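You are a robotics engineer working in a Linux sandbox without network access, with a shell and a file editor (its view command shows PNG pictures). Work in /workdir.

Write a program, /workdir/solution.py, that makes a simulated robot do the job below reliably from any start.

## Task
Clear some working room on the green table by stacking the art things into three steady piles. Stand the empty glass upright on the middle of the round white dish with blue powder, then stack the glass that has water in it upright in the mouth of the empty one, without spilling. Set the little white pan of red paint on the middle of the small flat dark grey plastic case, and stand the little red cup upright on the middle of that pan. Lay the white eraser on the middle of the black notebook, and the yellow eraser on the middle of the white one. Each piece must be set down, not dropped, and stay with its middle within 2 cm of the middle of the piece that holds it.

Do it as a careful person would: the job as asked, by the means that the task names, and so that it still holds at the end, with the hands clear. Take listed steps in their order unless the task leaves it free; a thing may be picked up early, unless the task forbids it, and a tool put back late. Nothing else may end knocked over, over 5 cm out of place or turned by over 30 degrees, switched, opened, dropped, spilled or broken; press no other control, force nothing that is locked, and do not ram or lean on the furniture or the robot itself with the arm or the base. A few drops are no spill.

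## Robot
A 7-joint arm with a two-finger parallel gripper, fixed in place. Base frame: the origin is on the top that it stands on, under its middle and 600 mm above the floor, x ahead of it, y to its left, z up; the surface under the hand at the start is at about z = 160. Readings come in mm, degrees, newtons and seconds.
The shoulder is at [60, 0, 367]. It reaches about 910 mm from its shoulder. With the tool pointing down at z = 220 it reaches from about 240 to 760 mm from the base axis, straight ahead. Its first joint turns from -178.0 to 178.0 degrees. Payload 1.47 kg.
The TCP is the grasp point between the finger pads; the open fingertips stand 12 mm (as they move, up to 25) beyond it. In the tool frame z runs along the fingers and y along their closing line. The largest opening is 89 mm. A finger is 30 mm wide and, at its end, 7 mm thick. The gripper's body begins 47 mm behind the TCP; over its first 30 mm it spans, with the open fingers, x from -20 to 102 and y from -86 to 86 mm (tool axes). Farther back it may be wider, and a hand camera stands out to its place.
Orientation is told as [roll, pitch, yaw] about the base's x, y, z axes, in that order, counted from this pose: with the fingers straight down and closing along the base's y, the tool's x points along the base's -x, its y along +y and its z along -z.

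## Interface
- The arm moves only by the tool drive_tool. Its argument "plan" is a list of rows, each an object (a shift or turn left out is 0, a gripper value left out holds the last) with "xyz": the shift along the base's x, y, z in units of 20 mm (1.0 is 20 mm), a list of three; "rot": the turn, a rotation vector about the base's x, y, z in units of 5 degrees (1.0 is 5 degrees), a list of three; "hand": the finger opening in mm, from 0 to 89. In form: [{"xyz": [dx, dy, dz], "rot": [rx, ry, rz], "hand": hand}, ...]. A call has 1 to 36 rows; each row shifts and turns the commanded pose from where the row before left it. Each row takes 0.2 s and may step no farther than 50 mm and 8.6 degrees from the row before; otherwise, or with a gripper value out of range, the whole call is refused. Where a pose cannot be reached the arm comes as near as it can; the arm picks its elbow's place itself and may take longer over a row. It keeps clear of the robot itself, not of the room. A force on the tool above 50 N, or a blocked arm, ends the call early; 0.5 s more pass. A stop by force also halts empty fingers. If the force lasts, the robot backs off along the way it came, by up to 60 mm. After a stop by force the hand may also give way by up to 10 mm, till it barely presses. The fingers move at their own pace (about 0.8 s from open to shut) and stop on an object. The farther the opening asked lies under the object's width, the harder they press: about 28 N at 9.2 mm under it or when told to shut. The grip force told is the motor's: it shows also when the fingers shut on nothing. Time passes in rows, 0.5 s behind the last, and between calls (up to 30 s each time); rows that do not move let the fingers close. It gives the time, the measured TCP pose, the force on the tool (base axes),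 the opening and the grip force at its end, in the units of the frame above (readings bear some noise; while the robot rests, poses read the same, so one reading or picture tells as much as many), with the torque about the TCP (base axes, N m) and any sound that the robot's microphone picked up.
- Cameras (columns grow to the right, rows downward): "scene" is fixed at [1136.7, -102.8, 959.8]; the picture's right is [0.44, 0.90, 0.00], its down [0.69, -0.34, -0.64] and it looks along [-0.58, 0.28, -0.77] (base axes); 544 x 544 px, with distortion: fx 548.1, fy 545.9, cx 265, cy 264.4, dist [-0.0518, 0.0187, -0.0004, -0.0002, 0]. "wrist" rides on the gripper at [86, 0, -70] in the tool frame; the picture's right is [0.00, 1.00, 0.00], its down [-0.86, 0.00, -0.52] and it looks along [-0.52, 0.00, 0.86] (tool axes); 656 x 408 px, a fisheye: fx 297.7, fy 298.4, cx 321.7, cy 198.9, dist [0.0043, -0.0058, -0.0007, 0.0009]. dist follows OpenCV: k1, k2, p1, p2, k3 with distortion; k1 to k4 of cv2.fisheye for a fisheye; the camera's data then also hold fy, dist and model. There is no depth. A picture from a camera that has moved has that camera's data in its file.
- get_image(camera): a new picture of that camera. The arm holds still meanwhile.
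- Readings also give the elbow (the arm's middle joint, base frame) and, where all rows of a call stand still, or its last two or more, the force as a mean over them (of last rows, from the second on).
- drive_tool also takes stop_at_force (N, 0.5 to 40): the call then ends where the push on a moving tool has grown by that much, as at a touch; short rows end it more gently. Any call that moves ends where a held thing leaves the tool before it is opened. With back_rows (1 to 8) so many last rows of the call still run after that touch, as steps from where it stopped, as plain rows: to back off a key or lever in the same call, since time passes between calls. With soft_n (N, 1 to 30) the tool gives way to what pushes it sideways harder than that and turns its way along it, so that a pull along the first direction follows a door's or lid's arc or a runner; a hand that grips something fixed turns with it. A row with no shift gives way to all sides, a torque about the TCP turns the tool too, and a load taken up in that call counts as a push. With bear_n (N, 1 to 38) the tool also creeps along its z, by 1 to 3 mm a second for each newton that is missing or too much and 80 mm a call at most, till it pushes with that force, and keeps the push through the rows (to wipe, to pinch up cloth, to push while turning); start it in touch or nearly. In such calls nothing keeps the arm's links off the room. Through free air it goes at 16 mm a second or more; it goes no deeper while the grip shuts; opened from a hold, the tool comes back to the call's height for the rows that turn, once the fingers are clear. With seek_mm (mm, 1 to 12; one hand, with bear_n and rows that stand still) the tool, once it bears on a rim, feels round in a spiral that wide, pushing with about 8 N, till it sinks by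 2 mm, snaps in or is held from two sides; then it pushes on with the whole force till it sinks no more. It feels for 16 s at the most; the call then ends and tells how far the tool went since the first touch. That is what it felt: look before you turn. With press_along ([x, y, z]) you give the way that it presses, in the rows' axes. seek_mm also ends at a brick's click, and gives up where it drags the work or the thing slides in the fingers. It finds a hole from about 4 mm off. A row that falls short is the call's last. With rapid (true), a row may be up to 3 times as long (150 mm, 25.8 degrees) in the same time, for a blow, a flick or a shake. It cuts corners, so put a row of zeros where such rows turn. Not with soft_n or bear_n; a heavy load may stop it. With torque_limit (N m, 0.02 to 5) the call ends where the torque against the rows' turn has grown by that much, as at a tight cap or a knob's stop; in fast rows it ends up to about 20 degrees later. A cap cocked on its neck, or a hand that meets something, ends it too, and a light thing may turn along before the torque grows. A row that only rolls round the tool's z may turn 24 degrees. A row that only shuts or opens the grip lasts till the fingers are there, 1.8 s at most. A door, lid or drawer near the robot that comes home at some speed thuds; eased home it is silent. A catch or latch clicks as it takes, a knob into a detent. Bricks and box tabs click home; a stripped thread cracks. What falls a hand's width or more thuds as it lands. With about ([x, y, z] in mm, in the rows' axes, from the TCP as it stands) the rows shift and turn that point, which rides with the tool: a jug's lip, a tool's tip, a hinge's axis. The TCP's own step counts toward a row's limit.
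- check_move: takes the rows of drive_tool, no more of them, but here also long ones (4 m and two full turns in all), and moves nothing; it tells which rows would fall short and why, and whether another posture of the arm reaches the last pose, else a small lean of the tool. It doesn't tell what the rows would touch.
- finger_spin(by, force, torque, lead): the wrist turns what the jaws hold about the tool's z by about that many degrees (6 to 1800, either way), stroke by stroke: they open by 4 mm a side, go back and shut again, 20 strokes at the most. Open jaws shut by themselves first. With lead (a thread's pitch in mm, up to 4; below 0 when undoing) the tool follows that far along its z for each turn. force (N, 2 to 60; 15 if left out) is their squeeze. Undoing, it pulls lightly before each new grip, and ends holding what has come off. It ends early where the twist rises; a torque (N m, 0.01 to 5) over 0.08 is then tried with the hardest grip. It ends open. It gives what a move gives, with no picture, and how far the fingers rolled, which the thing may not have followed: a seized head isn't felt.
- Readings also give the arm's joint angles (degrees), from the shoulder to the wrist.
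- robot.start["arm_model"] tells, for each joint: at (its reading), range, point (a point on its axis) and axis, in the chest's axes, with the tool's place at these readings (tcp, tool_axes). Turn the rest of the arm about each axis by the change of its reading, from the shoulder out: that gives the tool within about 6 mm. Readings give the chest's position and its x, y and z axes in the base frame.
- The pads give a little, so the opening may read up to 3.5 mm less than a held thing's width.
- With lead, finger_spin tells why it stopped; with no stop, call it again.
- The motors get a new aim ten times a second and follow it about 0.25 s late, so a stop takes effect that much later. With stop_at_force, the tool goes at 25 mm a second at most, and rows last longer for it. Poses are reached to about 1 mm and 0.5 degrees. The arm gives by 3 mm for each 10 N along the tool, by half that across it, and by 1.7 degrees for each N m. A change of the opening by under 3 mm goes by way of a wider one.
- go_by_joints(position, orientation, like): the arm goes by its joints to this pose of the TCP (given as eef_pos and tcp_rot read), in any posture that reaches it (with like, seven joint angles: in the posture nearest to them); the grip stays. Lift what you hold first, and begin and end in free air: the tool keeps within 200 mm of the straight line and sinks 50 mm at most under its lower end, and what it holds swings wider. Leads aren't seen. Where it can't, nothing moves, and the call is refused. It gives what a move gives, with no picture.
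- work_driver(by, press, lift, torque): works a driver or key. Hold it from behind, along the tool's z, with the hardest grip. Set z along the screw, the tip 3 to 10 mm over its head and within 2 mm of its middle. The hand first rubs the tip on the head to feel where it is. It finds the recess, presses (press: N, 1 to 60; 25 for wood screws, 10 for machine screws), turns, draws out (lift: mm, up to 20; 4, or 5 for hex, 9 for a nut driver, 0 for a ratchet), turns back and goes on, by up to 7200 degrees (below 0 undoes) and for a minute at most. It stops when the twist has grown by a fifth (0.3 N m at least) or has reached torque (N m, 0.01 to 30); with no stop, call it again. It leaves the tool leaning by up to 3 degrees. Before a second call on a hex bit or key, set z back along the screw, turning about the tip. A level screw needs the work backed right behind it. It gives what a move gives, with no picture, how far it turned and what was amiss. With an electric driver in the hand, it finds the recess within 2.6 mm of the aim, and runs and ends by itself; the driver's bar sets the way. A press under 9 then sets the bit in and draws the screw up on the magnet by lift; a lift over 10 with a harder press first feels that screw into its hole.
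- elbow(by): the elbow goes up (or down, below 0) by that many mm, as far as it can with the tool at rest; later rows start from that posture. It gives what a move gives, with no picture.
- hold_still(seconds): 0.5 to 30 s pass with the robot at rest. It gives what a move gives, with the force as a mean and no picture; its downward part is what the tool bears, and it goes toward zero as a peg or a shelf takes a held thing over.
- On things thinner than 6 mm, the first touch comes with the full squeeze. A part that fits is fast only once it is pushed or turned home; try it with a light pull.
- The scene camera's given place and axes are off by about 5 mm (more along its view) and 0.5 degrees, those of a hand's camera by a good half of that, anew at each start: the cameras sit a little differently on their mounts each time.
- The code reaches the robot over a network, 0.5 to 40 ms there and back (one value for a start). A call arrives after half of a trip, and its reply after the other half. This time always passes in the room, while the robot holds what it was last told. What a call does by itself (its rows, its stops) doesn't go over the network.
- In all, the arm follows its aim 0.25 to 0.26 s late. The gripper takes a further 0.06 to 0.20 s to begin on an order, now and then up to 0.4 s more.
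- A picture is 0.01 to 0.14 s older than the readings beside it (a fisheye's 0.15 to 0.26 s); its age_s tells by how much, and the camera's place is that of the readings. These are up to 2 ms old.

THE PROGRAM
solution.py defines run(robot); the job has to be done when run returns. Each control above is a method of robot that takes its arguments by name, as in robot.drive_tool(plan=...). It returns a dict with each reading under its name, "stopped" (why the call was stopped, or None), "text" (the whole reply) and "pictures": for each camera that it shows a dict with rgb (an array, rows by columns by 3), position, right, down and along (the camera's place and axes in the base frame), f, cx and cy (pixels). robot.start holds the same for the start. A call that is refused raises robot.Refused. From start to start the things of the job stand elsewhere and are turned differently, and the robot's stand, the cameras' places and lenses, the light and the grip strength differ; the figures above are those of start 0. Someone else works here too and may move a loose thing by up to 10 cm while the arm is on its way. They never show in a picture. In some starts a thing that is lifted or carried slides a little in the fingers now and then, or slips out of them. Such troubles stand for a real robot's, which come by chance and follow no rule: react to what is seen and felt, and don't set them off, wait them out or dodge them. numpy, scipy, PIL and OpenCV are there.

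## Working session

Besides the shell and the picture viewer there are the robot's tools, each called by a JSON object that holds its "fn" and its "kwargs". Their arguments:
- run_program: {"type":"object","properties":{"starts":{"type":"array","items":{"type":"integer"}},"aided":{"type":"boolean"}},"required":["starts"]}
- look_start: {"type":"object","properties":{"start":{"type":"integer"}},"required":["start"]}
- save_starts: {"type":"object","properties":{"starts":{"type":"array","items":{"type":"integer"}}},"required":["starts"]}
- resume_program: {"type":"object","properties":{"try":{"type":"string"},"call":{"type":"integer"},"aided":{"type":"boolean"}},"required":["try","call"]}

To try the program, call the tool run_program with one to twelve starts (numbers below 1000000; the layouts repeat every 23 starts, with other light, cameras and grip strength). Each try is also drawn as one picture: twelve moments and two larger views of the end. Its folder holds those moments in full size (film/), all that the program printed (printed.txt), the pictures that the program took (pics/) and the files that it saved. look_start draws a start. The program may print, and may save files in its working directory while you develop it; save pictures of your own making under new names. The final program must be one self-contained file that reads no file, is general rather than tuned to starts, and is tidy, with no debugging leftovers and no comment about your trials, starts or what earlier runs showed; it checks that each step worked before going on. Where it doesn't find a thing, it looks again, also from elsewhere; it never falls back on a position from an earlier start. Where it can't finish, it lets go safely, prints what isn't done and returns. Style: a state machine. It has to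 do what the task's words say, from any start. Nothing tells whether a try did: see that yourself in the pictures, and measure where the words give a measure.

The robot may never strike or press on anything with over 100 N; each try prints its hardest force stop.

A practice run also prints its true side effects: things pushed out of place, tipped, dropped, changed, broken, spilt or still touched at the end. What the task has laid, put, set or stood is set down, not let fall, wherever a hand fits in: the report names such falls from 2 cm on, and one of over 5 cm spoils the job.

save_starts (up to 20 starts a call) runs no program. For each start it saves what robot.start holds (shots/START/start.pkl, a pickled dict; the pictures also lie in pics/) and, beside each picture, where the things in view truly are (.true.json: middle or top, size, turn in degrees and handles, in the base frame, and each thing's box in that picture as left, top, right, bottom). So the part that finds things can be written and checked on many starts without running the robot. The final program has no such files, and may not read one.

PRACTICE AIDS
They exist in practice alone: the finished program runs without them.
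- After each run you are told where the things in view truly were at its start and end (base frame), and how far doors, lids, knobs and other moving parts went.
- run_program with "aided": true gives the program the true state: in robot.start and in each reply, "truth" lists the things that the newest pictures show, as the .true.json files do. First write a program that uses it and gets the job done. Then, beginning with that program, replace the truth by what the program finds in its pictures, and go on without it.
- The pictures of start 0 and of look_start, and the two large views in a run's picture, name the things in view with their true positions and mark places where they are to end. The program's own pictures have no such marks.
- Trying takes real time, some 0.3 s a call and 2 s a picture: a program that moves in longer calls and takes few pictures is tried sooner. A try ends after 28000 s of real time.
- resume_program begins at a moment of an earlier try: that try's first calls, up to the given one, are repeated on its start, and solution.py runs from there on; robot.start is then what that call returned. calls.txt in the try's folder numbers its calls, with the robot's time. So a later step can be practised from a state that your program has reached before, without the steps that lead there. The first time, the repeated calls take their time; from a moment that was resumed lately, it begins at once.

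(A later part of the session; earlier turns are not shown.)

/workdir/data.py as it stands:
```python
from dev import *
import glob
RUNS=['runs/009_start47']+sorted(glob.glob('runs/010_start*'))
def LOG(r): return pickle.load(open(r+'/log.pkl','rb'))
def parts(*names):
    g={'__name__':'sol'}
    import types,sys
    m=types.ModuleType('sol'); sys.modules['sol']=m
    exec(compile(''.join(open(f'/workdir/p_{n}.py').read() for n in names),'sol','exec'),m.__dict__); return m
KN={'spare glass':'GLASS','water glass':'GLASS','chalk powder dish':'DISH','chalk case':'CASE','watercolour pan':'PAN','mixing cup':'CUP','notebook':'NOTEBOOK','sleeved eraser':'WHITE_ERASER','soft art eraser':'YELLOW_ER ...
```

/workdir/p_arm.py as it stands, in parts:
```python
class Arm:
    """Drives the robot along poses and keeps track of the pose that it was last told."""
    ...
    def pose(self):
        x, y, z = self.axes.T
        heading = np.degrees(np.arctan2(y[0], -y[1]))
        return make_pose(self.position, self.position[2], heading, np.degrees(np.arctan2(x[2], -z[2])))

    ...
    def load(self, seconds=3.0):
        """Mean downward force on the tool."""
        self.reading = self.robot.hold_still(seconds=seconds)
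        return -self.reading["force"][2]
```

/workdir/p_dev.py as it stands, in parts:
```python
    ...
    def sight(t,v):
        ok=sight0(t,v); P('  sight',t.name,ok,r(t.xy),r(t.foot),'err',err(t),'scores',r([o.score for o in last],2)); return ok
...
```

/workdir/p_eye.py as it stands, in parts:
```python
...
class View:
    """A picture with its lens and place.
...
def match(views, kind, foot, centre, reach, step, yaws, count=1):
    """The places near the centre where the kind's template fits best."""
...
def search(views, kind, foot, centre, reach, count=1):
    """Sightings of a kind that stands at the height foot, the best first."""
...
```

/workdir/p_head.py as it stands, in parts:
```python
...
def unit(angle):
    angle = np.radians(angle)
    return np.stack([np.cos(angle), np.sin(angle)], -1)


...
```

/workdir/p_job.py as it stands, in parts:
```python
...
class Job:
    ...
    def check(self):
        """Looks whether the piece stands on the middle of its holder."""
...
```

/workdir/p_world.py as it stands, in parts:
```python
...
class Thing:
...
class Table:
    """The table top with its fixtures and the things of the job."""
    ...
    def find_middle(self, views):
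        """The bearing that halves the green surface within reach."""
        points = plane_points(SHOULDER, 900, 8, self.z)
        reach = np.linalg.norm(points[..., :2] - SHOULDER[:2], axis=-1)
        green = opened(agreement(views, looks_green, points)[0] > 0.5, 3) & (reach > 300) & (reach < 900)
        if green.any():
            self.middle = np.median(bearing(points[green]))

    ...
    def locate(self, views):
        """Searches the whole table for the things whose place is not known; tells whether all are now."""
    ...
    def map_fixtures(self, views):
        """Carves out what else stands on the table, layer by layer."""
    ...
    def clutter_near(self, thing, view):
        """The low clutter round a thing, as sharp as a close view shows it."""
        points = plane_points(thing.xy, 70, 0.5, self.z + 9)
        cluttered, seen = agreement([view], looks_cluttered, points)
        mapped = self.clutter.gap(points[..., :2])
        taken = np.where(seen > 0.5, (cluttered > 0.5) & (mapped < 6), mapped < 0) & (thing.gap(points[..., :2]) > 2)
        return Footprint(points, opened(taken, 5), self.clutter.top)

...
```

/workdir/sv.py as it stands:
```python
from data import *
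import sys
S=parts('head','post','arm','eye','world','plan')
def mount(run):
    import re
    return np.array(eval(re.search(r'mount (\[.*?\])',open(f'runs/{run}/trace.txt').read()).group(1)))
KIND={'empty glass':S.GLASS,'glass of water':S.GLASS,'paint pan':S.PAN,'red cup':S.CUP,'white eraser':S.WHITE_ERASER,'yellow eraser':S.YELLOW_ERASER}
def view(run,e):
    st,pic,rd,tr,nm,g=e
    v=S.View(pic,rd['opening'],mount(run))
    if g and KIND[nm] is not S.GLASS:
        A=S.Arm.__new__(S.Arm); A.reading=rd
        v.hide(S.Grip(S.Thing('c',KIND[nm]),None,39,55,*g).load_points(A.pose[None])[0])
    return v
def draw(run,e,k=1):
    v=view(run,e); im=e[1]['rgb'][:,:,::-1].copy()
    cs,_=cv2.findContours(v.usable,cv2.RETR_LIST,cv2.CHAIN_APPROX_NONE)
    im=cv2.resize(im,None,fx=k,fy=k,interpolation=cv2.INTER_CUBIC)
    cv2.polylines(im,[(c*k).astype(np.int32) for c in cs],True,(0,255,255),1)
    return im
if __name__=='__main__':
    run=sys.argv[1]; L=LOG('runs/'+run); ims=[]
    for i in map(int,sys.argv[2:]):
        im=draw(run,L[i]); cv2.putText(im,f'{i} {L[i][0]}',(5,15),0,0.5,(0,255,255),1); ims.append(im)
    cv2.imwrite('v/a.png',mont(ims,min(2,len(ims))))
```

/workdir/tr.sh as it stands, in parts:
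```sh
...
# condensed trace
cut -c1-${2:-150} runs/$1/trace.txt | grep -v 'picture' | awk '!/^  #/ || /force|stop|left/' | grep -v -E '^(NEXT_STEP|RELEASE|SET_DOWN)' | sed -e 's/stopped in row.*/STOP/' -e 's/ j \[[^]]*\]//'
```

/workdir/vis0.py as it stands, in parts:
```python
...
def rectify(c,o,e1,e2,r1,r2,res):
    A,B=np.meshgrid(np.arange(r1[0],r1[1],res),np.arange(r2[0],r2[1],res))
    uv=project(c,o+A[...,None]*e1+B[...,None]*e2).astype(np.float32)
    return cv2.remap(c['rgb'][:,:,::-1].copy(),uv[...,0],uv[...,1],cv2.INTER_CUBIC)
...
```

View /workdir/v/a.png

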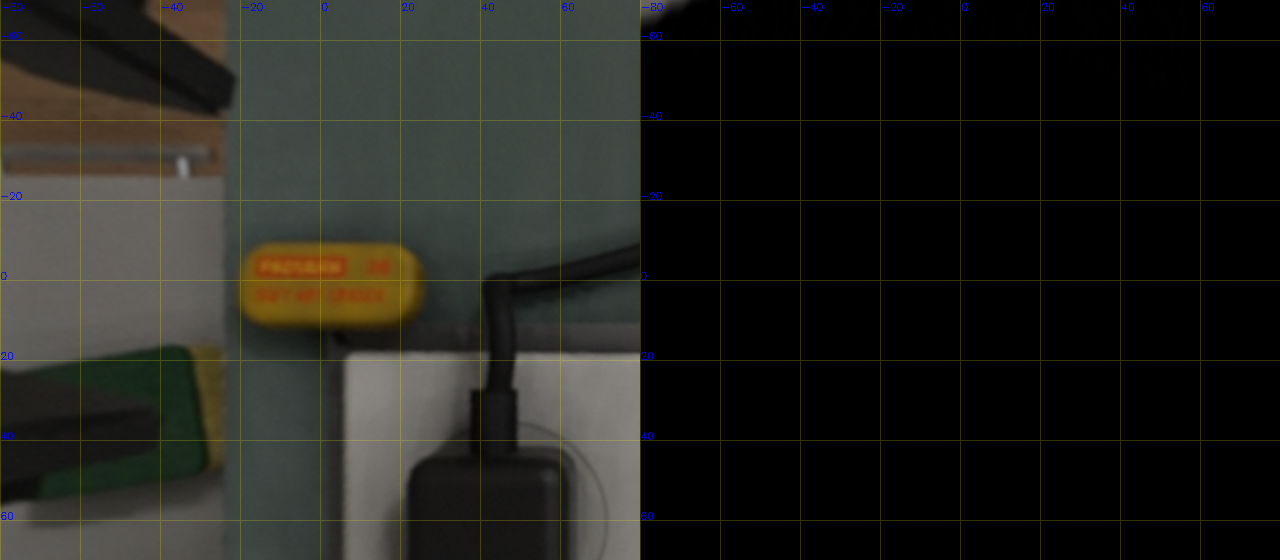

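```bash
cd /workdir && python3 -c "
import cv2,glob,numpy as np
f=sorted(glob.glob('runs/013_start80/film/*'))
cv2.imwrite('v/a.png',np.hstack([cv2.resize(cv2.imread(x)[20:300,200:480],None,fx=1.6,fy=1.6,interpolation=cv2.INTER_CUBIC) for x in f[9:]]))"
cat > t.py <<'E'
from sv import *
L=LOG('runs/013_start80')
for e in L[-2:]:
    print({k:v for k,v in e[2].items() if k not in('truth','pictures')})
import pickle
m=pickle.load(open('shots/11/start.pkl','rb'))['arm_model']; print(m['range'])
E
python3 t.py | cut -c1-900; grep -h '^  #.* j \[' runs/01[123]*/trace.txt | python3 -c "
import sys,re,numpy as np
J=[];F=[]
for l in sys.stdin:
    J.append(eval(re.search(r'j (\[.*?\])',l).group(1))); F.append(eval(re.search(r'F (\[.*?\])',l).group(1)))
J=np.array(J);F=np.array(F); print(J.min(0),J.max(0)); 
k=np.hypot(F[:,0],F[:,1])>2.2
for j,f in zip(J[k],F[k]): print(j,f)
print(np.unique(J[(J[:,5]<0)][:,[3,5]],axis=0).tolist())"
```

```text
{'stopped': None, 'text': "time: 102.1\neef_pos: [873.4, 138.8, 298.8]\ntcp_rot: [0.0, 49.9, 179.5]\nforce: [0.3, 0.6, 0.2]\ntorque: [-0.03, -0.02, 0.04]\nopening: 88.8\ngrip_force: 0.1\njoint angles: [21.1, 50.8, -16.2, 72.0, -1.8, 9.8, 18.5]\nelbow: [305.1, 79.8, 514.9]\njoints allow a turn about the tool's z of: [190.0, -230.0]\nchest position: [0.0, 0.0, 366.9]\nchest axes: [[1.0, 0.0, 0.0], [0.0, 1.0, 0.0], [0.0, 0.0, 1.0]]", 'time': 102.1, 'eef_pos': [873.4, 138.8, 298.8], 'tcp_rot': [0.0, 49.9, 179.5], 'force': [0.3, 0.6, 0.2], 'torque': [-0.03, -0.02, 0.04], 'opening': 88.8, 'grip_force': 0.1, 'joint angles': [21.1, 50.8, -16.2, 72.0, -1.8, 9.8, 18.5], 'elbow': [305.1, 79.8, 514.9], "joints allow a turn about the tool's z of": [190.0, -230.0], 'chest position': [0.0, 0.0, 366.9], 'chest axes': [[1.0, 0.0, 0.0], [0.0, 1.0, 0.0], [0.0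, 0.0, 1.0]]}
{'stopped': None, 'text': "time: 128.5\neef_pos: [595.5, 269.3, 365.5]\ntcp_rot: [-0.2, 50.1, -153.6]\nforce: [0.8, -2.0, -3.5]\ntorque: [0.09, 0.03, 0.11]\nopening: 77.6\ngrip_force: 24.4\njoint angles: [29.8, 2.8, -2.7, 133.0, 2.2, -6.0, -1.6]\nelbow: [120.1, 29.8, 655.8]\njoints allow a turn about the tool's z of: [240.0, -240.0]\nchest position: [0.0, 0.0, 366.9]\nchest axes: [[1.0, 0.0, -0.0001], [0.0, 1.0, 0.0], [0.0001, 0.0, 1.0]]", 'time': 128.5, 'eef_pos': [595.5, 269.3, 365.5], 'tcp_rot': [-0.2, 50.1, -153.6], 'force': [0.8, -2.0, -3.5], 'torque': [0.09, 0.03, 0.11], 'opening': 77.6, 'grip_force': 24.4, 'joint angles': [29.8, 2.8, -2.7, 133.0, 2.2, -6.0, -1.6], 'elbow': [120.1, 29.8, 655.8], "joints allow a turn about the tool's z of": [240.0, -240.0], 'chest position': [0.0, 0.0, 366.9], 'chest axes': [[1.0, 0.0, -0.0001], [0.0, 1.0, 0.0], [0.0001, 0.0, 1.0]]}
[[-175.0, 175.0], [-116.0, 118.0], [-175.0, 175.0], [-3.0, 181.0], [-175.0, 175.0], [-95.0, 178.0], [-175.0, 175.0]]
[ -89.  -31.  -81.   35.  -69.  -23. -150.] [ 89.  78.  56. 154.  52. 103. 158.]
[ 28.  -2.  -4. 144. -23.  42. 117.] [ 3.2 -0.5  1.2]
[ 28.  -6.  -4. 143. -20.  47. 114.] [ 0.2  4.5 -3.7]
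[ 30.   3.  -3. 133.   2.  -6.  -2.] [ 1.6 -6.3 -3.4]
[ 28.   3.  -2. 133.   4.  -6.  -3.] [ 1.7 -5.  -4. ]
[ 33.   3.  -5. 133.  -1.  -6.   1.] [-4.   9.7 -4.7]
[ 26.   3.   1. 133.   8.  -6.  -6.] [ 17.1 -35.2  -4.6]
[ 23.   1.  -2. 134.   8.  -6.  -8.] [ 13.3 -25.9  -2.1]
[ 48.   4. -15. 131. -17.  -6.  17.] [-4.7 15.4 -2.6]
[ 38.   3.  -8. 133.  -7.  -6.   8.] [ 20.6 -30.3   3.5]
[ 50.   4. -16. 132. -20.  -6.  18.] [-4.6 13.6 -5.2]
[ 28.   3.   8. 133.   7.  -6.  -6.] [ 2.9  0.8 -5.1]
[ 45.   3. -10. 132. -15.  -6.  14.] [-5.1 14.4 -1.6]
[ 46.   2. -11. 132. -15.  -5.  14.] [ 19.1 -15.6   3.9]
[ 34.   3.   6. 134.  -1.  -6.   2.] [ 18.1 -17.2   3.2]
[[82.0, -1.0], [84.0, -2.0], [89.0, -5.0], [89.0, -2.0], [90.0, -5.0], [91.0, -5.0], [93.0, -2.0], [95.0, -2.0], [96.0, -3.0], [96.0, -1.0], [101.0, -6.0], [101.0, -1.0], [102.0, -4.0], [102.0, -1.0], [105.0, -13.0], [105.0, -9.0], [105.0, -8.0], [105.0, -6.0], [106.0, -8.0], [106.0, -6.0], [107.0, -9.0], [107.0, -7.0], [108.0, -15.0], [108.0, -14.0], [108.0, -11.0], [108.0, -10.0], [108.0, -9.0], [108.0, -7.0], [109.0, -3.0], [110.0, -9.0], [110.0, -2.0], [111.0, -7.0], [111.0, -6.0], [111.0, -5.0], [111.0, -4.0], [111.0, -3.0], [111.0, -2.0], [112.0, -15.0], [112.0, -12.0], [112.0, -11.0], [112.0, -5.0], [113.0, -9.0], [113.0, -5.0], [113.0, -1.0], [114.0, -17.0], [114.0, -13.0], [114.0, -11.0], [114.0, -9.0], [114.0, -6.0], [115.0, -17.0], [115.0, -13.0], [115.0, -10.0], [115.0, -9.0], [118.0, -19.0], [118.0, -11.0], [119.0, -16.0], [119.0, -15.0], [119.0, -13.0], [119.0, -12.0], [119.0, -11.0], [119.0, -8.0], [120.0, -20.0], [120.0, -19.0], [120.0, -17.0], [120.0, -16.0], [120.0, -15.0], [120.0, -14.0], [121.0, -20.0], [121.0, -17.0], [121.0, -16.0], [121.0, -15.0], [121.0, -13.0], [122.0, -18.0], [122.0, -17.0], [122.0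, -16.0], [122.0, -10.0], [123.0, -17.0], [123.0, -15.0], [123.0, -14.0], [124.0, -17.0], [124.0, -16.0], [124.0, -13.0], [124.0, -12.0], [124.0, -10.0], [124.0, -9.0], [125.0, -17.0], [125.0, -16.0], [125.0, -15.0], [125.0, -14.0], [125.0, -13.0], [126.0, -17.0], [126.0, -16.0], [126.0, -15.0], [126.0, -10.0], [127.0, -14.0], [128.0, -23.0], [128.0, -19.0], [128.0, -17.0], [128.0, -14.0], [130.0, -5.0], [131.0, -6.0], [132.0, -11.0], [132.0, -6.0], [132.0, -5.0], [133.0, -17.0], [133.0, -14.0], [133.0, -6.0], [134.0, -6.0], [136.0, -18.0], [138.0, -13.0], [141.0, -15.0], [141.0, -13.0], [142.0, -17.0], [142.0, -14.0], [143.0, -17.0], [143.0, -14.0], [143.0, -13.0], [144.0, -18.0], [144.0, -1.0], [149.0, -8.0]]
```

View /workdir/v/a.png

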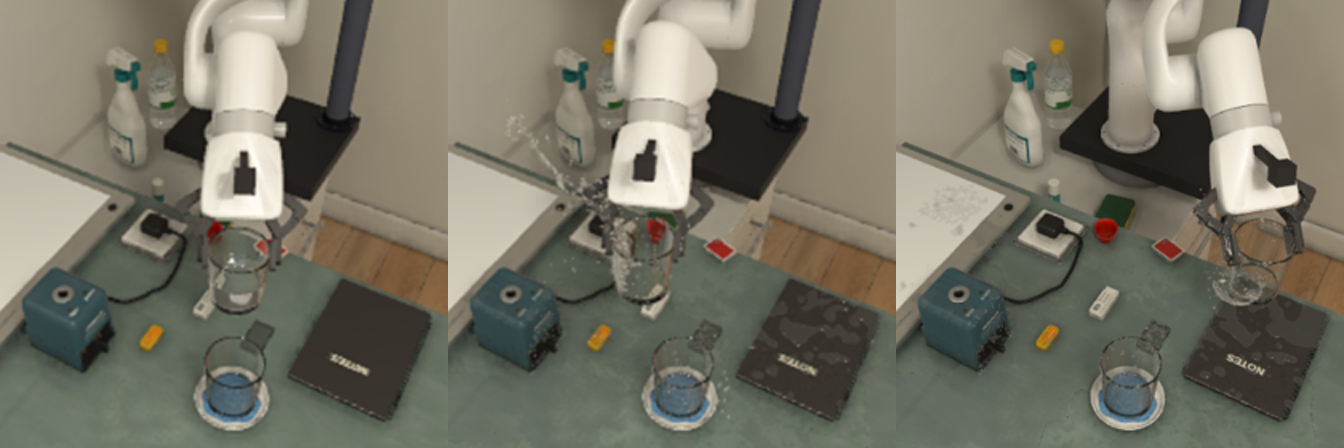

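```bash
cd /workdir && cat > t.py <<'E'
from sv import *
import re,glob
K=Kin(pickle.load(open('shots/11/start.pkl','rb'))['arm_model'])
def sig(q):
    t,R,P,A=K.fk(q); J=np.vstack([np.cross(A,t-P).T/1000,A.T*0.3]); return np.linalg.svd(J)[1][-1]
np.set_printoptions(precision=3,suppress=True,linewidth=170)
rows=[]
for f in glob.glob('runs/01[123]*/trace.txt'):
    for l in open(f):
        if l.startswith('  #') and ' j [' in l:
            q=eval(re.search(r'j (\[.*?\])',l).group(1)); F=eval(re.search(r'F (\[.*?\])',l).group(1))
            rows.append((sig(q),f[9:16],l.split()[0],q,F))
rows.sort(key=lambda r:r[0])
for r in [r for r in rows if not (r[1]=='start80' and int(r[2][1:])>54)][:16]: print(round(r[0],4),*r[1:])
print('percentiles',np.percentile([r[0] for r in rows],[1,5,10,50]))
j6=np.arange(-30,21,5); print('j6',j6)
for j2 in (-20,-15,-10,-5,0,5,10,15,20,30): print(j2,np.array([sig([0,j2,0,133-j2*0.9,0,b,0]) for b in j6]))
print('stretch',[(j4,round(sig([0,70,0,j4,0,17,0]),3)) for j4 in (25,30,35,40,50)])
E
python3 t.py
```

```text
0.0087 start80 #54 [30.0, 3.0, -3.0, 133.0, 2.0, -6.0, -2.0] [0.8, -2.0, -3.5]
0.0095 start71 #98 [-77.0, -3.0, 37.0, 138.0, -40.0, -13.0, 35.0] [0.3, 0.8, -3.1]
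0.0115 start71 #136 [-59.0, -4.0, 23.0, 141.0, -21.0, -13.0, 19.0] [-0.8, 0.3, -3.6]
0.0121 start71 #60 [-74.0, -1.0, 41.0, 141.0, -4.0, -15.0, 4.0] [-0.2, -0.5, -4.7]
0.0122 start71 #250 [-34.0, -4.0, 2.0, 143.0, -3.0, -13.0, 3.0] [0.0, 0.5, -3.5]
0.0133 start71 #96 [-89.0, 0.0, 56.0, 142.0, -5.0, -17.0, 3.0] [-0.6, -0.2, -3.4]
0.0134 start70 #54 [13.0, 5.0, 0.0, 130.0, -5.0, -5.0, 4.0] [0.3, 0.7, -4.1]
0.0135 start76 #57 [11.0, 5.0, 3.0, 130.0, -0.0, -5.0, 0.0] [0.5, 0.2, -3.7]
0.0135 start71 #174 [-56.0, -5.0, 18.0, 142.0, -26.0, -14.0, 24.0] [0.2, -0.3, -4.1]
0.0136 start71 #212 [-41.0, -4.0, 7.0, 143.0, -9.0, -14.0, 8.0] [-0.3, -0.8, -3.4]
0.0136 start71 #290 [-33.0, -4.0, 0.0, 143.0, -6.0, -14.0, 5.0] [0.0, -0.5, -3.9]
0.0163 start71 #134 [-67.0, -1.0, 35.0, 143.0, -2.0, -17.0, 2.0] [0.2, 0.2, -4.2]
0.018 start70 #94 [13.0, 6.0, 0.0, 144.0, -69.0, -1.0, 67.0] [-0.2, 0.6, 0.9]
0.0181 start70 #93 [9.0, 3.0, 6.0, 147.0, -50.0, 0.0, 50.0] [0.9, -1.5, 0.8]
0.0181 start71 #137 [-31.0, 11.0, 5.0, 122.0, 32.0, -10.0, -30.0] [0.4, 0.2, -4.1]
0.0182 start70 #95 [13.0, 7.0, 0.0, 144.0, -69.0, -1.0, 68.0] [-0.9, 0.3, 3.8]
percentiles [0.012 0.03  0.034 0.087]
j6 [-30 -25 -20 -15 -10  -5   0   5  10  15  20]
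-20 [0.05  0.045 0.042 0.041 0.041 0.044 0.049 0.055 0.064 0.073 0.083]
-15 [0.046 0.04  0.035 0.032 0.031 0.034 0.039 0.047 0.056 0.066 0.077]
-10 [0.043 0.035 0.028 0.023 0.021 0.024 0.03  0.039 0.049 0.06  0.071]
-5 [0.041 0.032 0.024 0.016 0.011 0.014 0.023 0.033 0.044 0.056 0.068]
0 [0.042 0.032 0.022 0.012 0.002 0.009 0.019 0.031 0.042 0.055 0.067]
5 [0.044 0.034 0.025 0.016 0.011 0.014 0.022 0.033 0.044 0.056 0.068]
10 [0.047 0.038 0.03  0.024 0.021 0.023 0.029 0.038 0.049 0.06  0.071]
15 [0.052 0.044 0.037 0.032 0.03  0.032 0.038 0.045 0.055 0.065 0.076]
20 [0.056 0.049 0.044 0.04  0.039 0.041 0.046 0.053 0.062 0.072 0.082]
30 [0.066 0.06  0.056 0.055 0.055 0.058 0.063 0.069 0.077 0.086 0.096]
stretch [(25, np.float64(0.005)), (30, np.float64(0.016)), (35, np.float64(0.026)), (40, np.float64(0.037)), (50, np.float64(0.056))]
```

```bash
cd /workdir
grep -h -E 'TRUTH|False' runs/013_start7[2-9]/trace.txt | cut -c1-140; sed -n '/^APPROACH paint pan/,/^CARRY/p' runs/013_start72/trace.txt | grep -v picture | cut -c1-140 | sed 's/stopped in row.*/STOP/'; for s in 72 73 74 75 76 77 78 79; do echo $s $(sed -n '/^NEST/,/^RELEASE/p' runs/013_start$s/trace.txt | grep -c 'stopped in') $(grep -A1 -E '^(APPROACH|CARRY|TELL)' runs/013_start$s/trace.txt >/dev/null; awk '/^[A-Z]/{if(n>1)printf "%s:%d ",s,n; s=$1"_"$2;n=0} /sight/{n++}' runs/013_start$s/trace.txt); done; grep -h 'sight' runs/01[23]_start7[0,2-9]/trace.txt | python3 -c "
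import sys,re,numpy as np,collections
D=collections.defaultdict(list)
for l in sys.stdin:
    m=re.match(r'  sight (.*) True .*\] ([\d.]+) err (\[.*?\]) scores \[([\d.]+)',l)
    if m: D[m.group(1),m.group(2)].append((np.hypot(*eval(m.group(3))),float(m.group(4))))
for k,v in sorted(D.items()): v=np.array(v); print(k,len(v),'err mean %.1f max %.1f score min %.2f'%(v[:,0].mean(),v[:,0].max(),v[:,1].min()))"
```

```text
  TRUTH watercolour pan [421.0, 175.0, 166.0] -> [495.0, 173.0, 166.0] tilt 0
APPROACH paint pan
  #64 drive 152.8 [729.8, 203.2, 383.4] F [-0.5, 1.0, -0.1] op 60.2 j [18.0, 21.0, -1.0, 95.0, -0.0, 29.0, 0.0]   
  #65 drive 156.3 [729.7, 203.2, 387.8] F [-0.6, 0.5, 0.0] op 60.2 j [18.0, 21.0, -1.0, 94.0, -0.0, 30.0, 0.0]   
  #66 drive 159.4 [421.5, 177.4, 386.2] F [0.1, -1.1, -0.6] op 60.2 j [21.0, -15.0, 4.0, 122.0, 1.0, 72.0, 1.0]   
  #67 drive 161.3 [421.8, 176.9, 246.7] F [-0.2, -0.1, -0.4] op 60.2 j [21.0, -6.0, 5.0, 138.0, 1.0, 48.0, 1.0]   
  sight paint pan True [421.0, 176.1] 160.0 err [-0.0, 1.1] scores [0.65]
  #69 drive 163.4 [421.9, 176.8, 246.9] F [-0.6, 0.7, 0.4] op 48.0 j [21.0, -6.0, 5.0, 138.0, 1.0, 48.0, 1.0]   
  #70 drive 167.9 [420.9, 176.9, 248.0] F [-0.4, -0.2, 0.3] op 48.0 j [26.0, -7.0, 1.0, 138.0, 0.0, 48.0, -88.0]   
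  sight paint pan True [423.0, 174.6] 160.0 err [2.0, -0.4] scores [0.64]
  #72 drive 174.2 [422.3, 175.6, 246.9] F [-0.9, -0.5, 0.1] op 48.0 j [20.0, -6.0, 6.0, 138.0, 1.0, 48.0, 1.0]   
  sight paint pan True [420.5, 175.6] 160.0 err [-0.5, 0.6] scores [0.64]
  #74 drive 179.8 [420.6, 176.8, 248.0] F [0.7, -0.2, -0.9] op 48.0 j [25.0, -7.0, 1.0, 138.0, 0.0, 48.0, -88.0]   
  sight paint pan True [423.0, 174.6] 160.0 err [2.0, -0.4] scores [0.65]
  #76 drive 186.3 [423.0, 175.1, 246.6] F [-0.6, -0.4, -0.7] op 48.0 j [19.0, -6.0, 7.0, 138.0, 1.0, 48.0, 0.0]   
  #77 drive 187.2 [423.0, 175.1, 246.5] F [0.6, 0.0, 0.5] op 59.9 j [19.0, -6.0, 7.0, 138.0, 1.0, 48.0, 1.0]   
TAKE paint pan
  plan [423.0, 174.6, 186.6, 24.0, 0.0] w 44 open 60.0 ahead 0 turn 90 room [13.8]
  #78 drive 188.3 [423.0, 175.1, 246.5] F [0.5, -1.2, 0.2] op 59.9 j [19.0, -6.0, 7.0, 138.0, 1.0, 48.0, 1.0]   
  TRUTH watercolour pan [421.0, 175.0, 166.0] -> [495.0, 173.0, 166.0] tilt 0
  #79 drive 191.5 [422.2, 174.9, 203.0] F [0.2, 0.3, 0.5] op 59.9 j [19.0, -1.0, 7.0, 141.0, 0.0, 40.0, 2.0] 3.0  
  #80 drive 194.6 [423.9, 174.8, 186.4] F [0.0, -0.5, -0.4] op 59.9 j [19.0, 1.0, 7.0, 142.0, -0.0, 37.0, 2.0] 3.0  
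  #81 drive 195.7 [423.9, 174.8, 186.4] F [0.3, 0.3, -0.4] op 36.2 j [19.0, 1.0, 7.0, 142.0, -0.0, 37.0, 2.0]   
  #82 drive 196.8 [423.9, 174.8, 186.4] F [-0.1, 0.6, -1.0] op 59.9 j [19.0, 1.0, 7.0, 142.0, -0.0, 37.0, 2.0]   
  SETBACK the fingers did not close on the paint pan
RECOVER paint pan
  #83 drive 199.4 [422.6, 174.5, 246.3] F [0.8, 0.4, 0.1] op 59.9 j [18.0, -6.0, 7.0, 138.0, 1.0, 48.0, 1.0]   
NEXT_STEP paint pan
APPROACH paint pan
  #84 drive 202.8 [422.6, 174.5, 246.1] F [0.2, -0.2, -0.9] op 52.7 j [18.0, -6.0, 7.0, 138.0, 1.0, 48.0, 1.0]   
  #85 drive 203.9 [425.0, 179.1, 246.0] F [-0.4, 0.5, 0.1] op 52.7 j [19.0, -6.0, 7.0, 138.0, 1.0, 48.0, 2.0]   
  sight paint pan True [497.0, 174.1] 160.0 err [2.0, 1.1] scores [0.65]
  #87 drive 206.2 [424.9, 179.0, 246.0] F [0.1, 0.8, -0.4] op 40.8 j [19.0, -6.0, 7.0, 138.0, 1.0, 48.0, 1.0]   
  #88 drive 210.0 [497.1, 174.1, 247.6] F [-0.5, 1.0, 0.1] op 40.8 j [16.0, 6.0, 6.0, 124.0, -1.0, 50.0, -74.0]   
  sight paint pan True [496.5, 172.6] 160.0 err [1.5, -0.4] scores [0.64]
  #90 drive 212.4 [496.6, 172.7, 247.6] F [0.2, -0.2, 0.1] op 40.8 j [16.0, 6.0, 6.0, 124.0, -1.0, 50.0, -74.0]   
  #91 drive 213.1 [496.5, 172.8, 247.6] F [0.0, -0.2, -0.2] op 40.8 j [16.0, 6.0, 6.0, 124.0, -1.0, 50.0, -74.0]   
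TAKE paint pan
  plan [496.5, 172.6, 187.7, 96.0, 0.0] w 32 open 41.0 ahead 0 turn 0 room [17.0]
  #92 drive 214.3 [496.5, 172.8, 247.6] F [-0.5, 0.4, 0.4] op 40.8 j [16.0, 6.0, 6.0, 124.0, -1.0, 50.0, -74.0]   
  #93 drive 217.6 [496.5, 172.7, 204.0] F [-1.0, -0.4, 0.7] op 40.8 j [16.0, 10.0, 6.0, 127.0, -2.0, 43.0, -73.0] 3.0  
  #94 drive 220.5 [496.3, 172.6, 188.9] F [0.1, -0.3, 0.1] op 40.8 j [16.0, 12.0, 6.0, 128.0, -1.0, 41.0, -74.0] 3.0  
  #95 drive 221.6 [496.3, 172.6, 189.0] F [-0.9, -1.0, 1.0] op 32.1 j [16.0, 12.0, 6.0, 128.0, -1.0, 41.0, -74.0]   
  #96 drive 223.3 [497.6, 173.8, 218.1] F [0.3, -0.1, 0.1] op 32.1 j [16.0, 9.0, 6.0, 126.0, -1.0, 46.0, -74.0]   
CARRY paint pan
72 1 TELL_GLASSES_empty:2 CHECK_empty:2 APPROACH_paint:4 APPROACH_paint:2 CHECK_white:2
73 5 TELL_GLASSES_empty:2 CHECK_empty:2 CHECK_white:2
74 5 TELL_GLASSES_empty:2 CHECK_empty:2 APPROACH_paint:4 APPROACH_red:4 CHECK_white:2
75 1 TELL_GLASSES_empty:2 CHECK_empty:2 CHECK_white:2
76 2 TELL_GLASSES_empty:2 CHECK_empty:2 CHECK_white:2
77 1 TELL_GLASSES_empty:2 CHECK_empty:2 CHECK_white:2
78 1 TELL_GLASSES_empty:2 CHECK_empty:2 APPROACH_paint:4 CHECK_white:2
79 1 TELL_GLASSES_empty:2 CHECK_empty:2 CHECK_white:2
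('dish', '160.0') 18 err mean 2.8 max 6.5 score min 0.45
('empty glass', '160.0') 18 err mean 17.2 max 295.3 score min 0.88
('empty glass', '169.0') 18 err mean 1.1 max 2.1 score min 0.62
('glass of water', '160.0') 18 err mean 17.1 max 296.1 score min 0.86
('glass of water', '242.0') 9 err mean 0.9 max 1.7 score min 0.86
('grey case', '160.0') 9 err mean 0.9 max 2.1 score min 0.82
('notebook', '160.0') 22 err mean 4.3 max 19.0 score min 0.74
('paint pan', '160.0') 20 err mean 1.1 max 2.3 score min 0.63
('paint pan', '172.0') 18 err mean 1.3 max 2.4 score min 0.63
('red cup', '160.0') 12 err mean 0.9 max 2.1 score min 0.70
('red cup', '183.0') 9 err mean 2.2 max 3.3 score min 0.69
('white eraser', '160.0') 9 err mean 1.0 max 1.8 score min 0.83
('white eraser', '173.0') 18 err mean 1.2 max 2.3 score min 0.59
('yellow eraser', '160.0') 10 err mean 1.3 max 2.5 score min 0.80
('yellow eraser', '185.0') 9 err mean 1.4 max 2.3 score min 0.61
```

```bash
cd /workdir && for s in 73 74 76; do sed -n '/^CHECK empty/,/^APPROACH paint/p' runs/013_start$s/trace.txt | grep -E 'sight (empty|glass)|base|stopped in' | cut -c1-118 | sed 's/ j \[.*//;s/ahead.*//'; echo; done; cat > t.py <<'E'
from sv import *
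run='013_start72'; L=LOG('runs/'+run)
def table(run,L):
    th=[S.Thing(n,k) for n,k in zip('dish case nb e f pan cup w y'.split(),(S.DISH,S.CASE,S.NOTEBOOK,S.GLASS,S.GLASS,S.PAN,S.CUP,S.WHITE_ERASER,S.YELLOW_ERASER))]
    for a,b in ((3,0),(4,3),(5,1),(6,5),(7,2),(8,7)): th[a].holder=th[b]
    T=S.Table(th); V=[view(run,e) for e in L if e[0]=='survey'][:6]; T.find_middle(V); T.locate(V); T.map_fixtures(V); return T
T=table(run,L); pan=T.things[5]; ims=[]
for e in [e for e in L if e[0]=='approach' and e[4]=='paint pan'][:2]:
    v=view(run,e); T.sight(pan,v); c=T.clutter_near(pan,v)
    im=rectify(e[1],np.r_[pan.xy,169.],np.array([0,1.,0]),np.array([1.,0,0]),(-70,70.5),(-70,70.5),0.5)
    im[c.gaps<0]=im[c.gaps<0]//2+np.array([127,0,127],np.uint8); ims.append(cv2.resize(im,None,fx=1.5,fy=1.5))
cv2.imwrite('v/a.png',np.hstack(ims))
E
python3 t.py
```

```text
  sight empty glass True [806.3, 320.1] 169.0 err [-0.7, 0.1] scores [0.78]
  sight glass of water True [861.5, 68.8] 160.0 err [-0.5, -0.2] scores [0.86]
  sight empty glass True [807.4, 321.0] 169.0 err [0.4, 1.0] scores [0.75, 0.17]
  base [723.92, 285.91, 287.3] to holder [-83.52, -35.09] tilt [1.06, 0.59] 
  base [806.53, 319.64, 280.01] to holder [0.25, -0.42] tilt [1.37, 0.06] 
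  base [805.58, 319.51, 266.41] to holder [-0.7, -0.55] tilt [0.0, 0.0] 
  base [805.95, 319.68, 266.11] to holder [-0.33, -0.38] tilt [0.0, 0.0] 
  #62 drive 138.5 [806.0, 320.0, 328.4] F [-0.9, 0.2, -1.3] op 78.0
  base [807.18, 320.74, 270.44] to holder [0.9, 0.68] tilt [1.17, -0.0] 
  #66 drive 145.8 [806.1, 320.1, 328.9] F [0.9, 0.7, -1.2] op 78.0
  base [805.04, 320.78, 269.06] to holder [-1.24, 0.72] tilt [0.0, 0.0] 
  #70 drive 153.1 [805.2, 319.9, 329.1] F [0.5, -0.6, -2.3] op 78.0
  base [805.81, 320.73, 269.32] to holder [-0.47, 0.67] tilt [0.0, 0.0] 
  #74 drive 160.2 [806.8, 319.2, 329.3] F [-0.4, 0.2, -1.8] op 78.0
  base [806.95, 320.83, 268.59] to holder [0.67, 0.77] tilt [0.0, 0.0] 
  #78 drive 168.3 [806.0, 319.9, 323.6] F [0.7, -0.7, -2.6] op 78.0
  sight glass of water True [805.7, 319.8] 242.0 err [-0.3, -0.2] scores [0.89]

  sight empty glass True [818.8, 243.6] 169.0 err [-0.2, 0.6] scores [0.83]
  sight glass of water True [931.0, 11.7] 160.0 err [-0.0, -0.3] scores [0.9, 0.18]
  sight empty glass True [819.6, 244.0] 169.0 err [0.6, 1.0] scores [0.66]
  base [733.92, 216.53, 285.38] to holder [-85.67, -27.49] tilt [0.25, 0.29] 
  base [817.43, 242.97, 279.97] to holder [-1.33, -0.64] tilt [-0.07, -0.04] 
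  base [820.47, 244.01, 266.89] to holder [1.71, 0.4] tilt [0.1, -0.03] 
  base [819.3, 243.47, 266.68] to holder [0.54, -0.14] tilt [0.02, -0.07] 
  #62 drive 138.4 [819.0, 244.5, 329.6] F [0.0, -0.7, -2.3] op 79.8
  base [818.63, 244.15, 268.69] to holder [-0.13, 0.53] tilt [0.02, -0.06] 
  #66 drive 145.8 [818.0, 243.3, 329.7] F [1.2, 0.4, -2.3] op 79.8
  base [818.76, 243.04, 268.67] to holder [-0.0, -0.58] tilt [-0.01, -0.19] 
  #70 drive 153.3 [819.2, 243.8, 329.8] F [-0.6, -0.5, -2.2] op 79.8
  base [818.22, 244.14, 268.34] to holder [-0.53, 0.52] tilt [-0.24, -0.12] 
  #74 drive 160.9 [819.6, 243.8, 329.9] F [-1.1, -0.7, -2.1] op 79.8
  base [818.65, 244.43, 268.08] to holder [-0.11, 0.82] tilt [-0.45, -0.16] 
  #78 drive 169.3 [818.3, 243.1, 323.3] F [0.7, 0.1, -2.1] op 79.8
  sight glass of water True [818.4, 243.2] 242.0 err [0.4, 0.2] scores [0.92]

  sight empty glass True [740.4, 171.6] 169.0 err [0.4, 0.6] scores [0.76]
  sight glass of water True [907.1, 110.8] 160.0 err [0.1, 0.8] scores [0.94]
  sight empty glass True [741.6, 172.2] 169.0 err [1.6, 1.2] scores [0.66]
  base [652.81, 149.64, 285.78] to holder [-88.82, -22.56] tilt [-0.18, -0.77] 
  base [740.95, 171.27, 281.16] to holder [0.55, -0.34] tilt [0.3, -0.77] 
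  base [739.85, 171.47, 265.87] to holder [-0.55, -0.15] tilt [-0.02, -0.78] 
  base [740.2, 171.53, 265.76] to holder [-0.2, -0.08] tilt [0.03, -0.84] 
  #66 drive 141.5 [740.7, 172.1, 328.8] F [-0.3, -1.0, -1.7] op 79.0
  base [741.06, 172.95, 268.65] to holder [0.65, 1.33] tilt [0.98, -0.56] 
  #70 drive 149.1 [740.0, 171.5, 327.1] F [0.7, 0.1, -3.5] op 79.0
  sight glass of water True [740.1, 171.9] 242.0 err [0.1, 0.9] scores [0.94]
```

View /workdir/v/a.png

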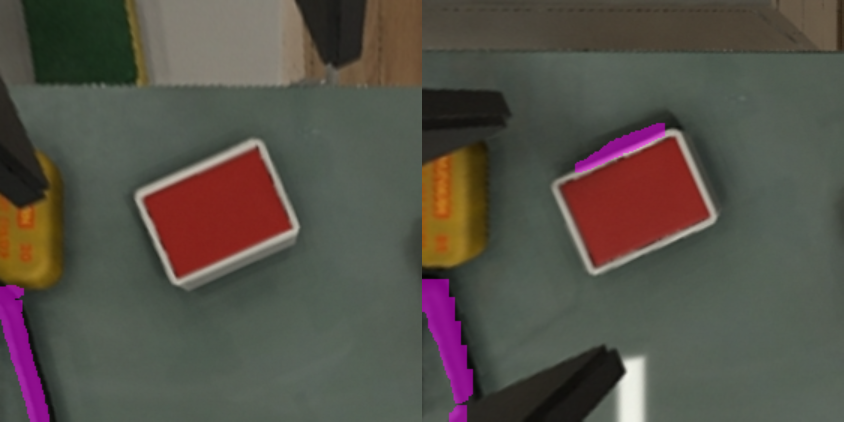

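```bash
cd /workdir && cat > solution.py <<'E'
import numpy as np
def run(robot):
    def show(tag,o):
        print(tag,o['eef_pos'],o['force'],o['opening'],(o.get('stopped') or '')[:200],[(t['name'][:5],t['centre'],t.get('tilt')) for t in o.get('truth') or [] if 'glass' in t['name']])
    show('start',robot.start)
    o=robot.drive_tool(plan=[{'xyz':[0,0,0]}]*3,bear_n=4,seek_mm=2,press_along=[0,0,-1]); show('seek',o); print(o['text'][:60],o['text'][-250:])
    o=robot.drive_tool(plan=[{'hand':89}]); show('open',o)
    o=robot.get_image(camera='wrist'); show('pic',o)
E
```

```text
(no output)
```

{"fn": "resume_program", "kwargs": {"try": "013_start73", "call": 62, "aided": true}}

```text
start 73: the program crashed; ended at 158 s after 3 calls; force stops 0; side effects: none; picture: runs/014_start73/film.png
truly, at the start (base frame, mm): spare glass middle [639.0, 261.0, 206.0], turned 115.0 degrees; chalk powder dish middle [806.0, 322.0, 165.0], turned -138.0 degrees; water glass middle [862.0, 69.0, 206.0], turned -173.0 degrees; watercolour pan middle [392.0, 294.0, 166.0], turned -94.0 degrees; chalk case middle [534.0, 313.0, 165.0], turned -128.0 degrees; mixing cup middle [458.0, 209.0, 170.0], turned -179.0 degrees; sleeved eraser middle [619.0, 159.0, 166.0], turned 180.0 degrees; notebook middle [471.0, 519.0, 167.0], turned 52.0 degrees; soft art eraser middle [400.0, 144.0, 166.0], turned 180.0 degrees; spray bottle trigger middle [142.0, -196.0, 225.0], turned to -0.0 degrees (shut 0.0, open 20.0); light box power button middle [445.0, -45.0, 182.0], slid to -0.0 (shut 0.0, open 2.0); electric pencil sharpener plug middle [450.0, 45.0, 175.0], turned 180.0 degrees
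truly, at the end (base frame, mm): spare glass middle [808.0, 317.0, 215.0], turned 112.0 degrees; chalk powder dish middle [806.0, 322.0, 165.0], turned -138.0 degrees; water glass middle [808.0, 317.0, 289.0], turned -157.0 degrees; watercolour pan middle [392.0, 294.0, 166.0], turned -94.0 degrees; chalk case middle [534.0, 313.0, 165.0], turned -128.0 degrees; mixing cup middle [458.0, 209.0, 170.0], turned -179.0 degrees; sleeved eraser middle [619.0, 159.0, 166.0], turned 180.0 degrees; notebook middle [471.0, 519.0, 167.0], turned 52.0 degrees; soft art eraser middle [400.0, 144.0, 166.0], turned 180.0 degrees; chalk stub middle [990.0, 350.0, 163.0], turned 180.0 degrees; marker cap middle [1043.0, 211.0, 207.0], turned -9.0 degrees; marker cap middle [1046.0, 196.0, 207.0], turned 144.0 degrees; marker cap middle [1047.0, 182.0, 207.0], turned 154.0 degrees; electric pencil sharpener middle [700.0, 55.0, 216.0], turned 180.0 degrees; marker cap middle [1049.0, 167.0, 207.0], turned 167.0 degrees; chalk case lid middle [534.0, 313.0, 171.0], turned to -0.0 degrees (shut 0.0, open 140.0)
truly, parts that move: spray bottle trigger turns from 0 (shut) to 20 (open) degrees: -0 at the start, -0 to -0 on the way, -0 at the end; light box power button slides from 0 (shut) to 2 (open) mm: -0 at the start, -0 to -0 on the way, -0 at the end; chalk case lid turns from 0 (shut) to 140 (open) degrees: -0 at the start, -0 to -0 on the way, -0 at the end
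start [806.2, 320.3, 322.8] [0.2, 0.0, -1.2] 78.3 stopped in row 21: the force on the tool changed by as much as was asked; the commanded pose now lies on the row's line, as far along as the tool got [('spare', [807.0, 320.0, 215.0], 0), ('water', [806.0, 320.0, 289.0], 0)]
seek [807.6, 317.4, 322.5] [1.3, 1.2, -0.3] 77.3  [('spare', [808.0, 317.0, 215.0], 0), ('water', [807.0, 317.0, 289.0], 0)]
time: 156.3
eef_pos: [807.6, 317.4, 322.5]
tcp_rot: [0.2, 35 .6, 2.5]
elbow: [297.6, 100.4, 515.6]
joints allow a turn about the tool's z of: [190.0, -190.0]
the tool went since the first touch: [1.6, -3.0, -0.3]
chest position: [-0.0, 0.1, 366.9]
chest axes: [[1.0, 0.0, 0.0], [0.0, 1.0, 0.0], [0.0, 0.0, 1.0]]
open [807.7, 317.2, 322.5] [1.0, -0.4, 0.8] 88.6  [('spare', [808.0, 317.0, 215.0], 0), ('water', [808.0, 317.0, 289.0], 0)]
Traceback (most recent call last):
  File "solution.py", line 8, in run
    o=robot.get_image(camera='wrist'); show('pic',o)
                                       ~~~~^^^^^^^^^
  File "solution.py", line 4, in show
    print(tag,o['eef_pos'],o['force'],o['opening'],(o.get('stopped') or '')[:200],[(t['name'][:5],t['centre'],t.get('tilt')) for t in o.get('truth') or [] if 'glass' in t['name']])
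              ~^^^^^^^^^^^
KeyError: 'eef_pos'
```

{"fn": "resume_program", "kwargs": {"try": "013_start74", "call": 62, "aided": true}}

```text
start 74: the program crashed; ended at 158 s after 3 calls; force stops 0; side effects: none; picture: runs/015_start74/film.png
truly, at the start (base frame, mm): spare glass middle [680.0, 360.0, 206.0], turned 180.0 degrees; chalk powder dish middle [818.0, 243.0, 165.0], turned -40.0 degrees; water glass middle [931.0, 12.0, 206.0], turned -114.0 degrees; watercolour pan middle [393.0, 167.0, 166.0], turned -29.0 degrees; chalk case middle [638.0, 273.0, 165.0], turned 121.0 degrees; mixing cup middle [538.0, 300.0, 170.0], turned 101.0 degrees; sleeved eraser middle [640.0, 149.0, 166.0], turned 180.0 degrees; notebook middle [460.0, 463.0, 167.0], turned 113.0 degrees; soft art eraser middle [388.0, 250.0, 166.0], turned 180.0 degrees; chalk case lid middle [638.0, 273.0, 171.0], turned to -0.0 degrees (shut 0.0, open 140.0)
truly, at the end (base frame, mm): spare glass middle [817.0, 244.0, 215.0], turned 167.0 degrees; chalk powder dish middle [818.0, 243.0, 165.0], turned -40.0 degrees; water glass middle [817.0, 244.0, 287.0], turned -97.0 degrees; watercolour pan middle [393.0, 167.0, 166.0], turned -29.0 degrees; chalk case middle [638.0, 273.0, 165.0], turned 121.0 degrees; mixing cup middle [538.0, 300.0, 170.0], turned 101.0 degrees; sleeved eraser middle [640.0, 149.0, 166.0], turned 180.0 degrees; notebook middle [460.0, 463.0, 167.0], turned 113.0 degrees; soft art eraser middle [388.0, 250.0, 166.0], turned 180.0 degrees; chalk case lid middle [638.0, 273.0, 171.0], turned to -0.0 degrees (shut 0.0, open 140.0); electric pencil sharpener middle [700.0, 55.0, 216.0], turned 180.0 degrees; shavings drawer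 middle [700.0, 77.0, 186.0], turned 180.0 degrees; marker cap middle [1043.0, 211.0, 207.0], turned -9.0 degrees; chalk stub middle [990.0, 350.0, 163.0], turned 180.0 degrees; marker cap middle [1046.0, 196.0, 207.0], turned 144.0 degrees; marker cap middle [1047.0, 182.0, 207.0], turned 154.0 degrees
truly, parts that move: chalk case lid turns from 0 (shut) to 140 (open) degrees: -0 at the start, -0 to -0 on the way, -0 at the end; light box power button slides from 0 (shut) to 2 (open) mm: -0 at the start, -0 to -0 on the way, -0 at the end
start [819.0, 244.7, 329.5] [0.0, -0.4, -1.9] 79.6 stopped in row 17: the force on the tool changed by as much as was asked; the commanded pose now lies on the row's line, as far along as the tool got [('spare', [818.0, 244.0, 215.0], 0), ('water', [819.0, 245.0, 295.0], 0)]
seek [817.4, 244.4, 322.0] [0.3, -1.4, 0.5] 79.6  [('spare', [817.0, 244.0, 215.0], 0), ('water', [817.0, 244.0, 287.0], 0)]
time: 156.2
eef_pos: [817.4, 244.4, 322.0]
tcp_rot: [0.5, 50 4, 0.3]
elbow: [283.0, 71.6, 552.1]
joints allow a turn about the tool's z of: [220.0, -220.0]
the tool went since the first touch: [-1.4, -0.2, -1.3]
chest position: [-0.0, -0.1, 366.9]
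chest axes: [[1.0, 0.0, 0.0], [0.0, 1.0, 0.0], [0.0, 0.0, 1.0]]
open [817.2, 244.4, 322.2] [-0.6, 0.1, 0.5] 88.3  [('spare', [817.0, 244.0, 215.0], 0), ('water', [817.0, 244.0, 287.0], 0)]
Traceback (most recent call last):
  File "solution.py", line 8, in run
    o=robot.get_image(camera='wrist'); show('pic',o)
                                       ~~~~^^^^^^^^^
  File "solution.py", line 4, in show
    print(tag,o['eef_pos'],o['force'],o['opening'],(o.get('stopped') or '')[:200],[(t['name'][:5],t['centre'],t.get('tilt')) for t in o.get('truth') or [] if 'glass' in t['name']])
              ~^^^^^^^^^^^
KeyError: 'eef_pos'
```

```bash
cd /workdir
cat > t.py <<'E'
from sv import *
import glob,dataclasses
TN={'paint pan':'watercolour pan','red cup':'mixing cup','white eraser':'sleeved eraser','yellow eraser':'soft art eraser'}
out={}
for r in sorted(glob.glob('runs/01[23]_start7*')):
    run=r[5:]
    for e in LOG(r):
        if e[0]=='carry' and e[4] in TN:
            A=S.Arm.__new__(S.Arm); A.reading=e[2]; pose=A.pose; ah,dr,turn=e[5]; k=KIND[e[4]]
            v=S.View(e[1],e[2]['opening'],mount(run))
            xy=pose[:2]+ah*S.unit(pose[3]); t=[t for t in e[3] if t['name']==TN[e[4]]][0]
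            f=S.match([v],k,pose[2]-dr,xy,20,0.5,[pose[3]+turn])[0]
            B=np.array([S.unit(pose[3]),S.unit(pose[3]+90)])
            out.setdefault(e[4],[]).append(np.r_[pose[4],turn,B@(t['centre'][:2]-xy),B@(f.xy-t['centre'][:2]),f.score*10])
for k,v in out.items(): print(k,'lean turn | true-pred | seen-true | score*10'); print(np.array(v)[:10])
E
python3 t.py
```

```text
paint pan lean turn | true-pred | seen-true | score*10
[[ 30.1  90.    0.9   0.3   2.8  -5.7   4.9]
 [  0.2  90.   -0.4  -0.4  -0.1  -3.8   6.5]
 [ -0.1   0.    0.3   0.1   1.   -1.    6.1]
 [ -0.1   0.    0.    0.1 -16.   -3.5   2.9]
 [  0.2  90.    0.5   0.3  -0.8  -1.8   6.2]
 [ -0.2   0.   -0.7   0.2  -5.   -7.2   2.6]
 [ -0.3  90.    1.   -0.6  -1.    6.6   3.1]
 [ -0.1   0.   -0.6  -0.6  -2.4   5.2   2.9]
 [  0.3  90.    0.4  -0.3  -3.    3.    5.8]
 [  0.1  90.    0.5   0.3   0.5  -0.6   5.1]]
red cup lean turn | true-pred | seen-true | score*10
[[29.8 90.  -0.5  0.2 -0.5  0.4  9.3]
 [ 0.1  0.   1.8  0.3 -2.2 -0.   6.7]
 [-0.2  0.  -0.1  0.1 -2.7 -0.9  7. ]
 [ 0.   0.   0.9 -0.  -5.1  0.5  6.7]
 [-0.1 90.   0.6  0.4 -3.   0.5  6.8]
 [ 0.1  0.   1.7 -0.  -3.7 -1.   6.6]
 [ 0.1  0.  -0.2 -0.4 -3.7  1.   7.3]
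 [-0.1  0.   0.6  0.  -2.4  0.5  7.2]
 [-0.3  0.   0.2  0.4 -4.1 -1.4  6.3]
 [-0.3  0.   2.1  0.  -3.5  0.6  6.7]]
white eraser lean turn | true-pred | seen-true | score*10
[[ 14.9   0.   -1.3  -0.3   4.2  -7.2   1.7]
 [ 15.    0.   -1.1   0.2  17.2  -0.4   2.6]
 [ 15.    0.   -1.1   0.2   4.   10.1   1.6]
 [ 15.    0.   -1.7  -0.4  17.8   0.2   2.7]
 [ 15.    0.   -1.4   0.1   4.4  10.1   1.6]
 [ 15.1   0.    0.9   0.2   1.9 -20.    2. ]
 [ 15.2   0.    0.3  -0.3   1.8 -19.5   1.9]
 [  0.   90.    0.4   0.1   6.7 -12.3   4.9]
 [ 29.9  90.   -1.1   0.1   1.2  12.9   4.5]
 [  0.2  90.    1.8   0.2   6.   -4.5   6.2]]
yellow eraser lean turn | true-pred | seen-true | score*10
[[ 0.1  0.   2.7 -0.1  5.9  0.6  5.1]
 [-0.1  0.  -1.1 -0.3  4.1 -1.5  3.6]
 [15.  90.   0.5 -0.2  0.1 -6.3  5.3]
 [ 0.1  0.  -1.2 -0.2  0.7 -0.9  1.8]
 [ 0.4  0.  -1.7  0.1  1.1 -1.5  5. ]
 [-0.1  0.  -0.  -0.5  3.4  1.5  3.8]
 [30.  90.   0.7  0.5  1.6  5.2  7.9]
 [-0.2  0.  -2.  -0.1  4.6  2.2  3.1]
 [-0.2  0.  -2.3 -0.4 21.3 -0.5  2.5]
 [ 0.  90.  -1.2  0.   5.7  8.   5.7]]
```

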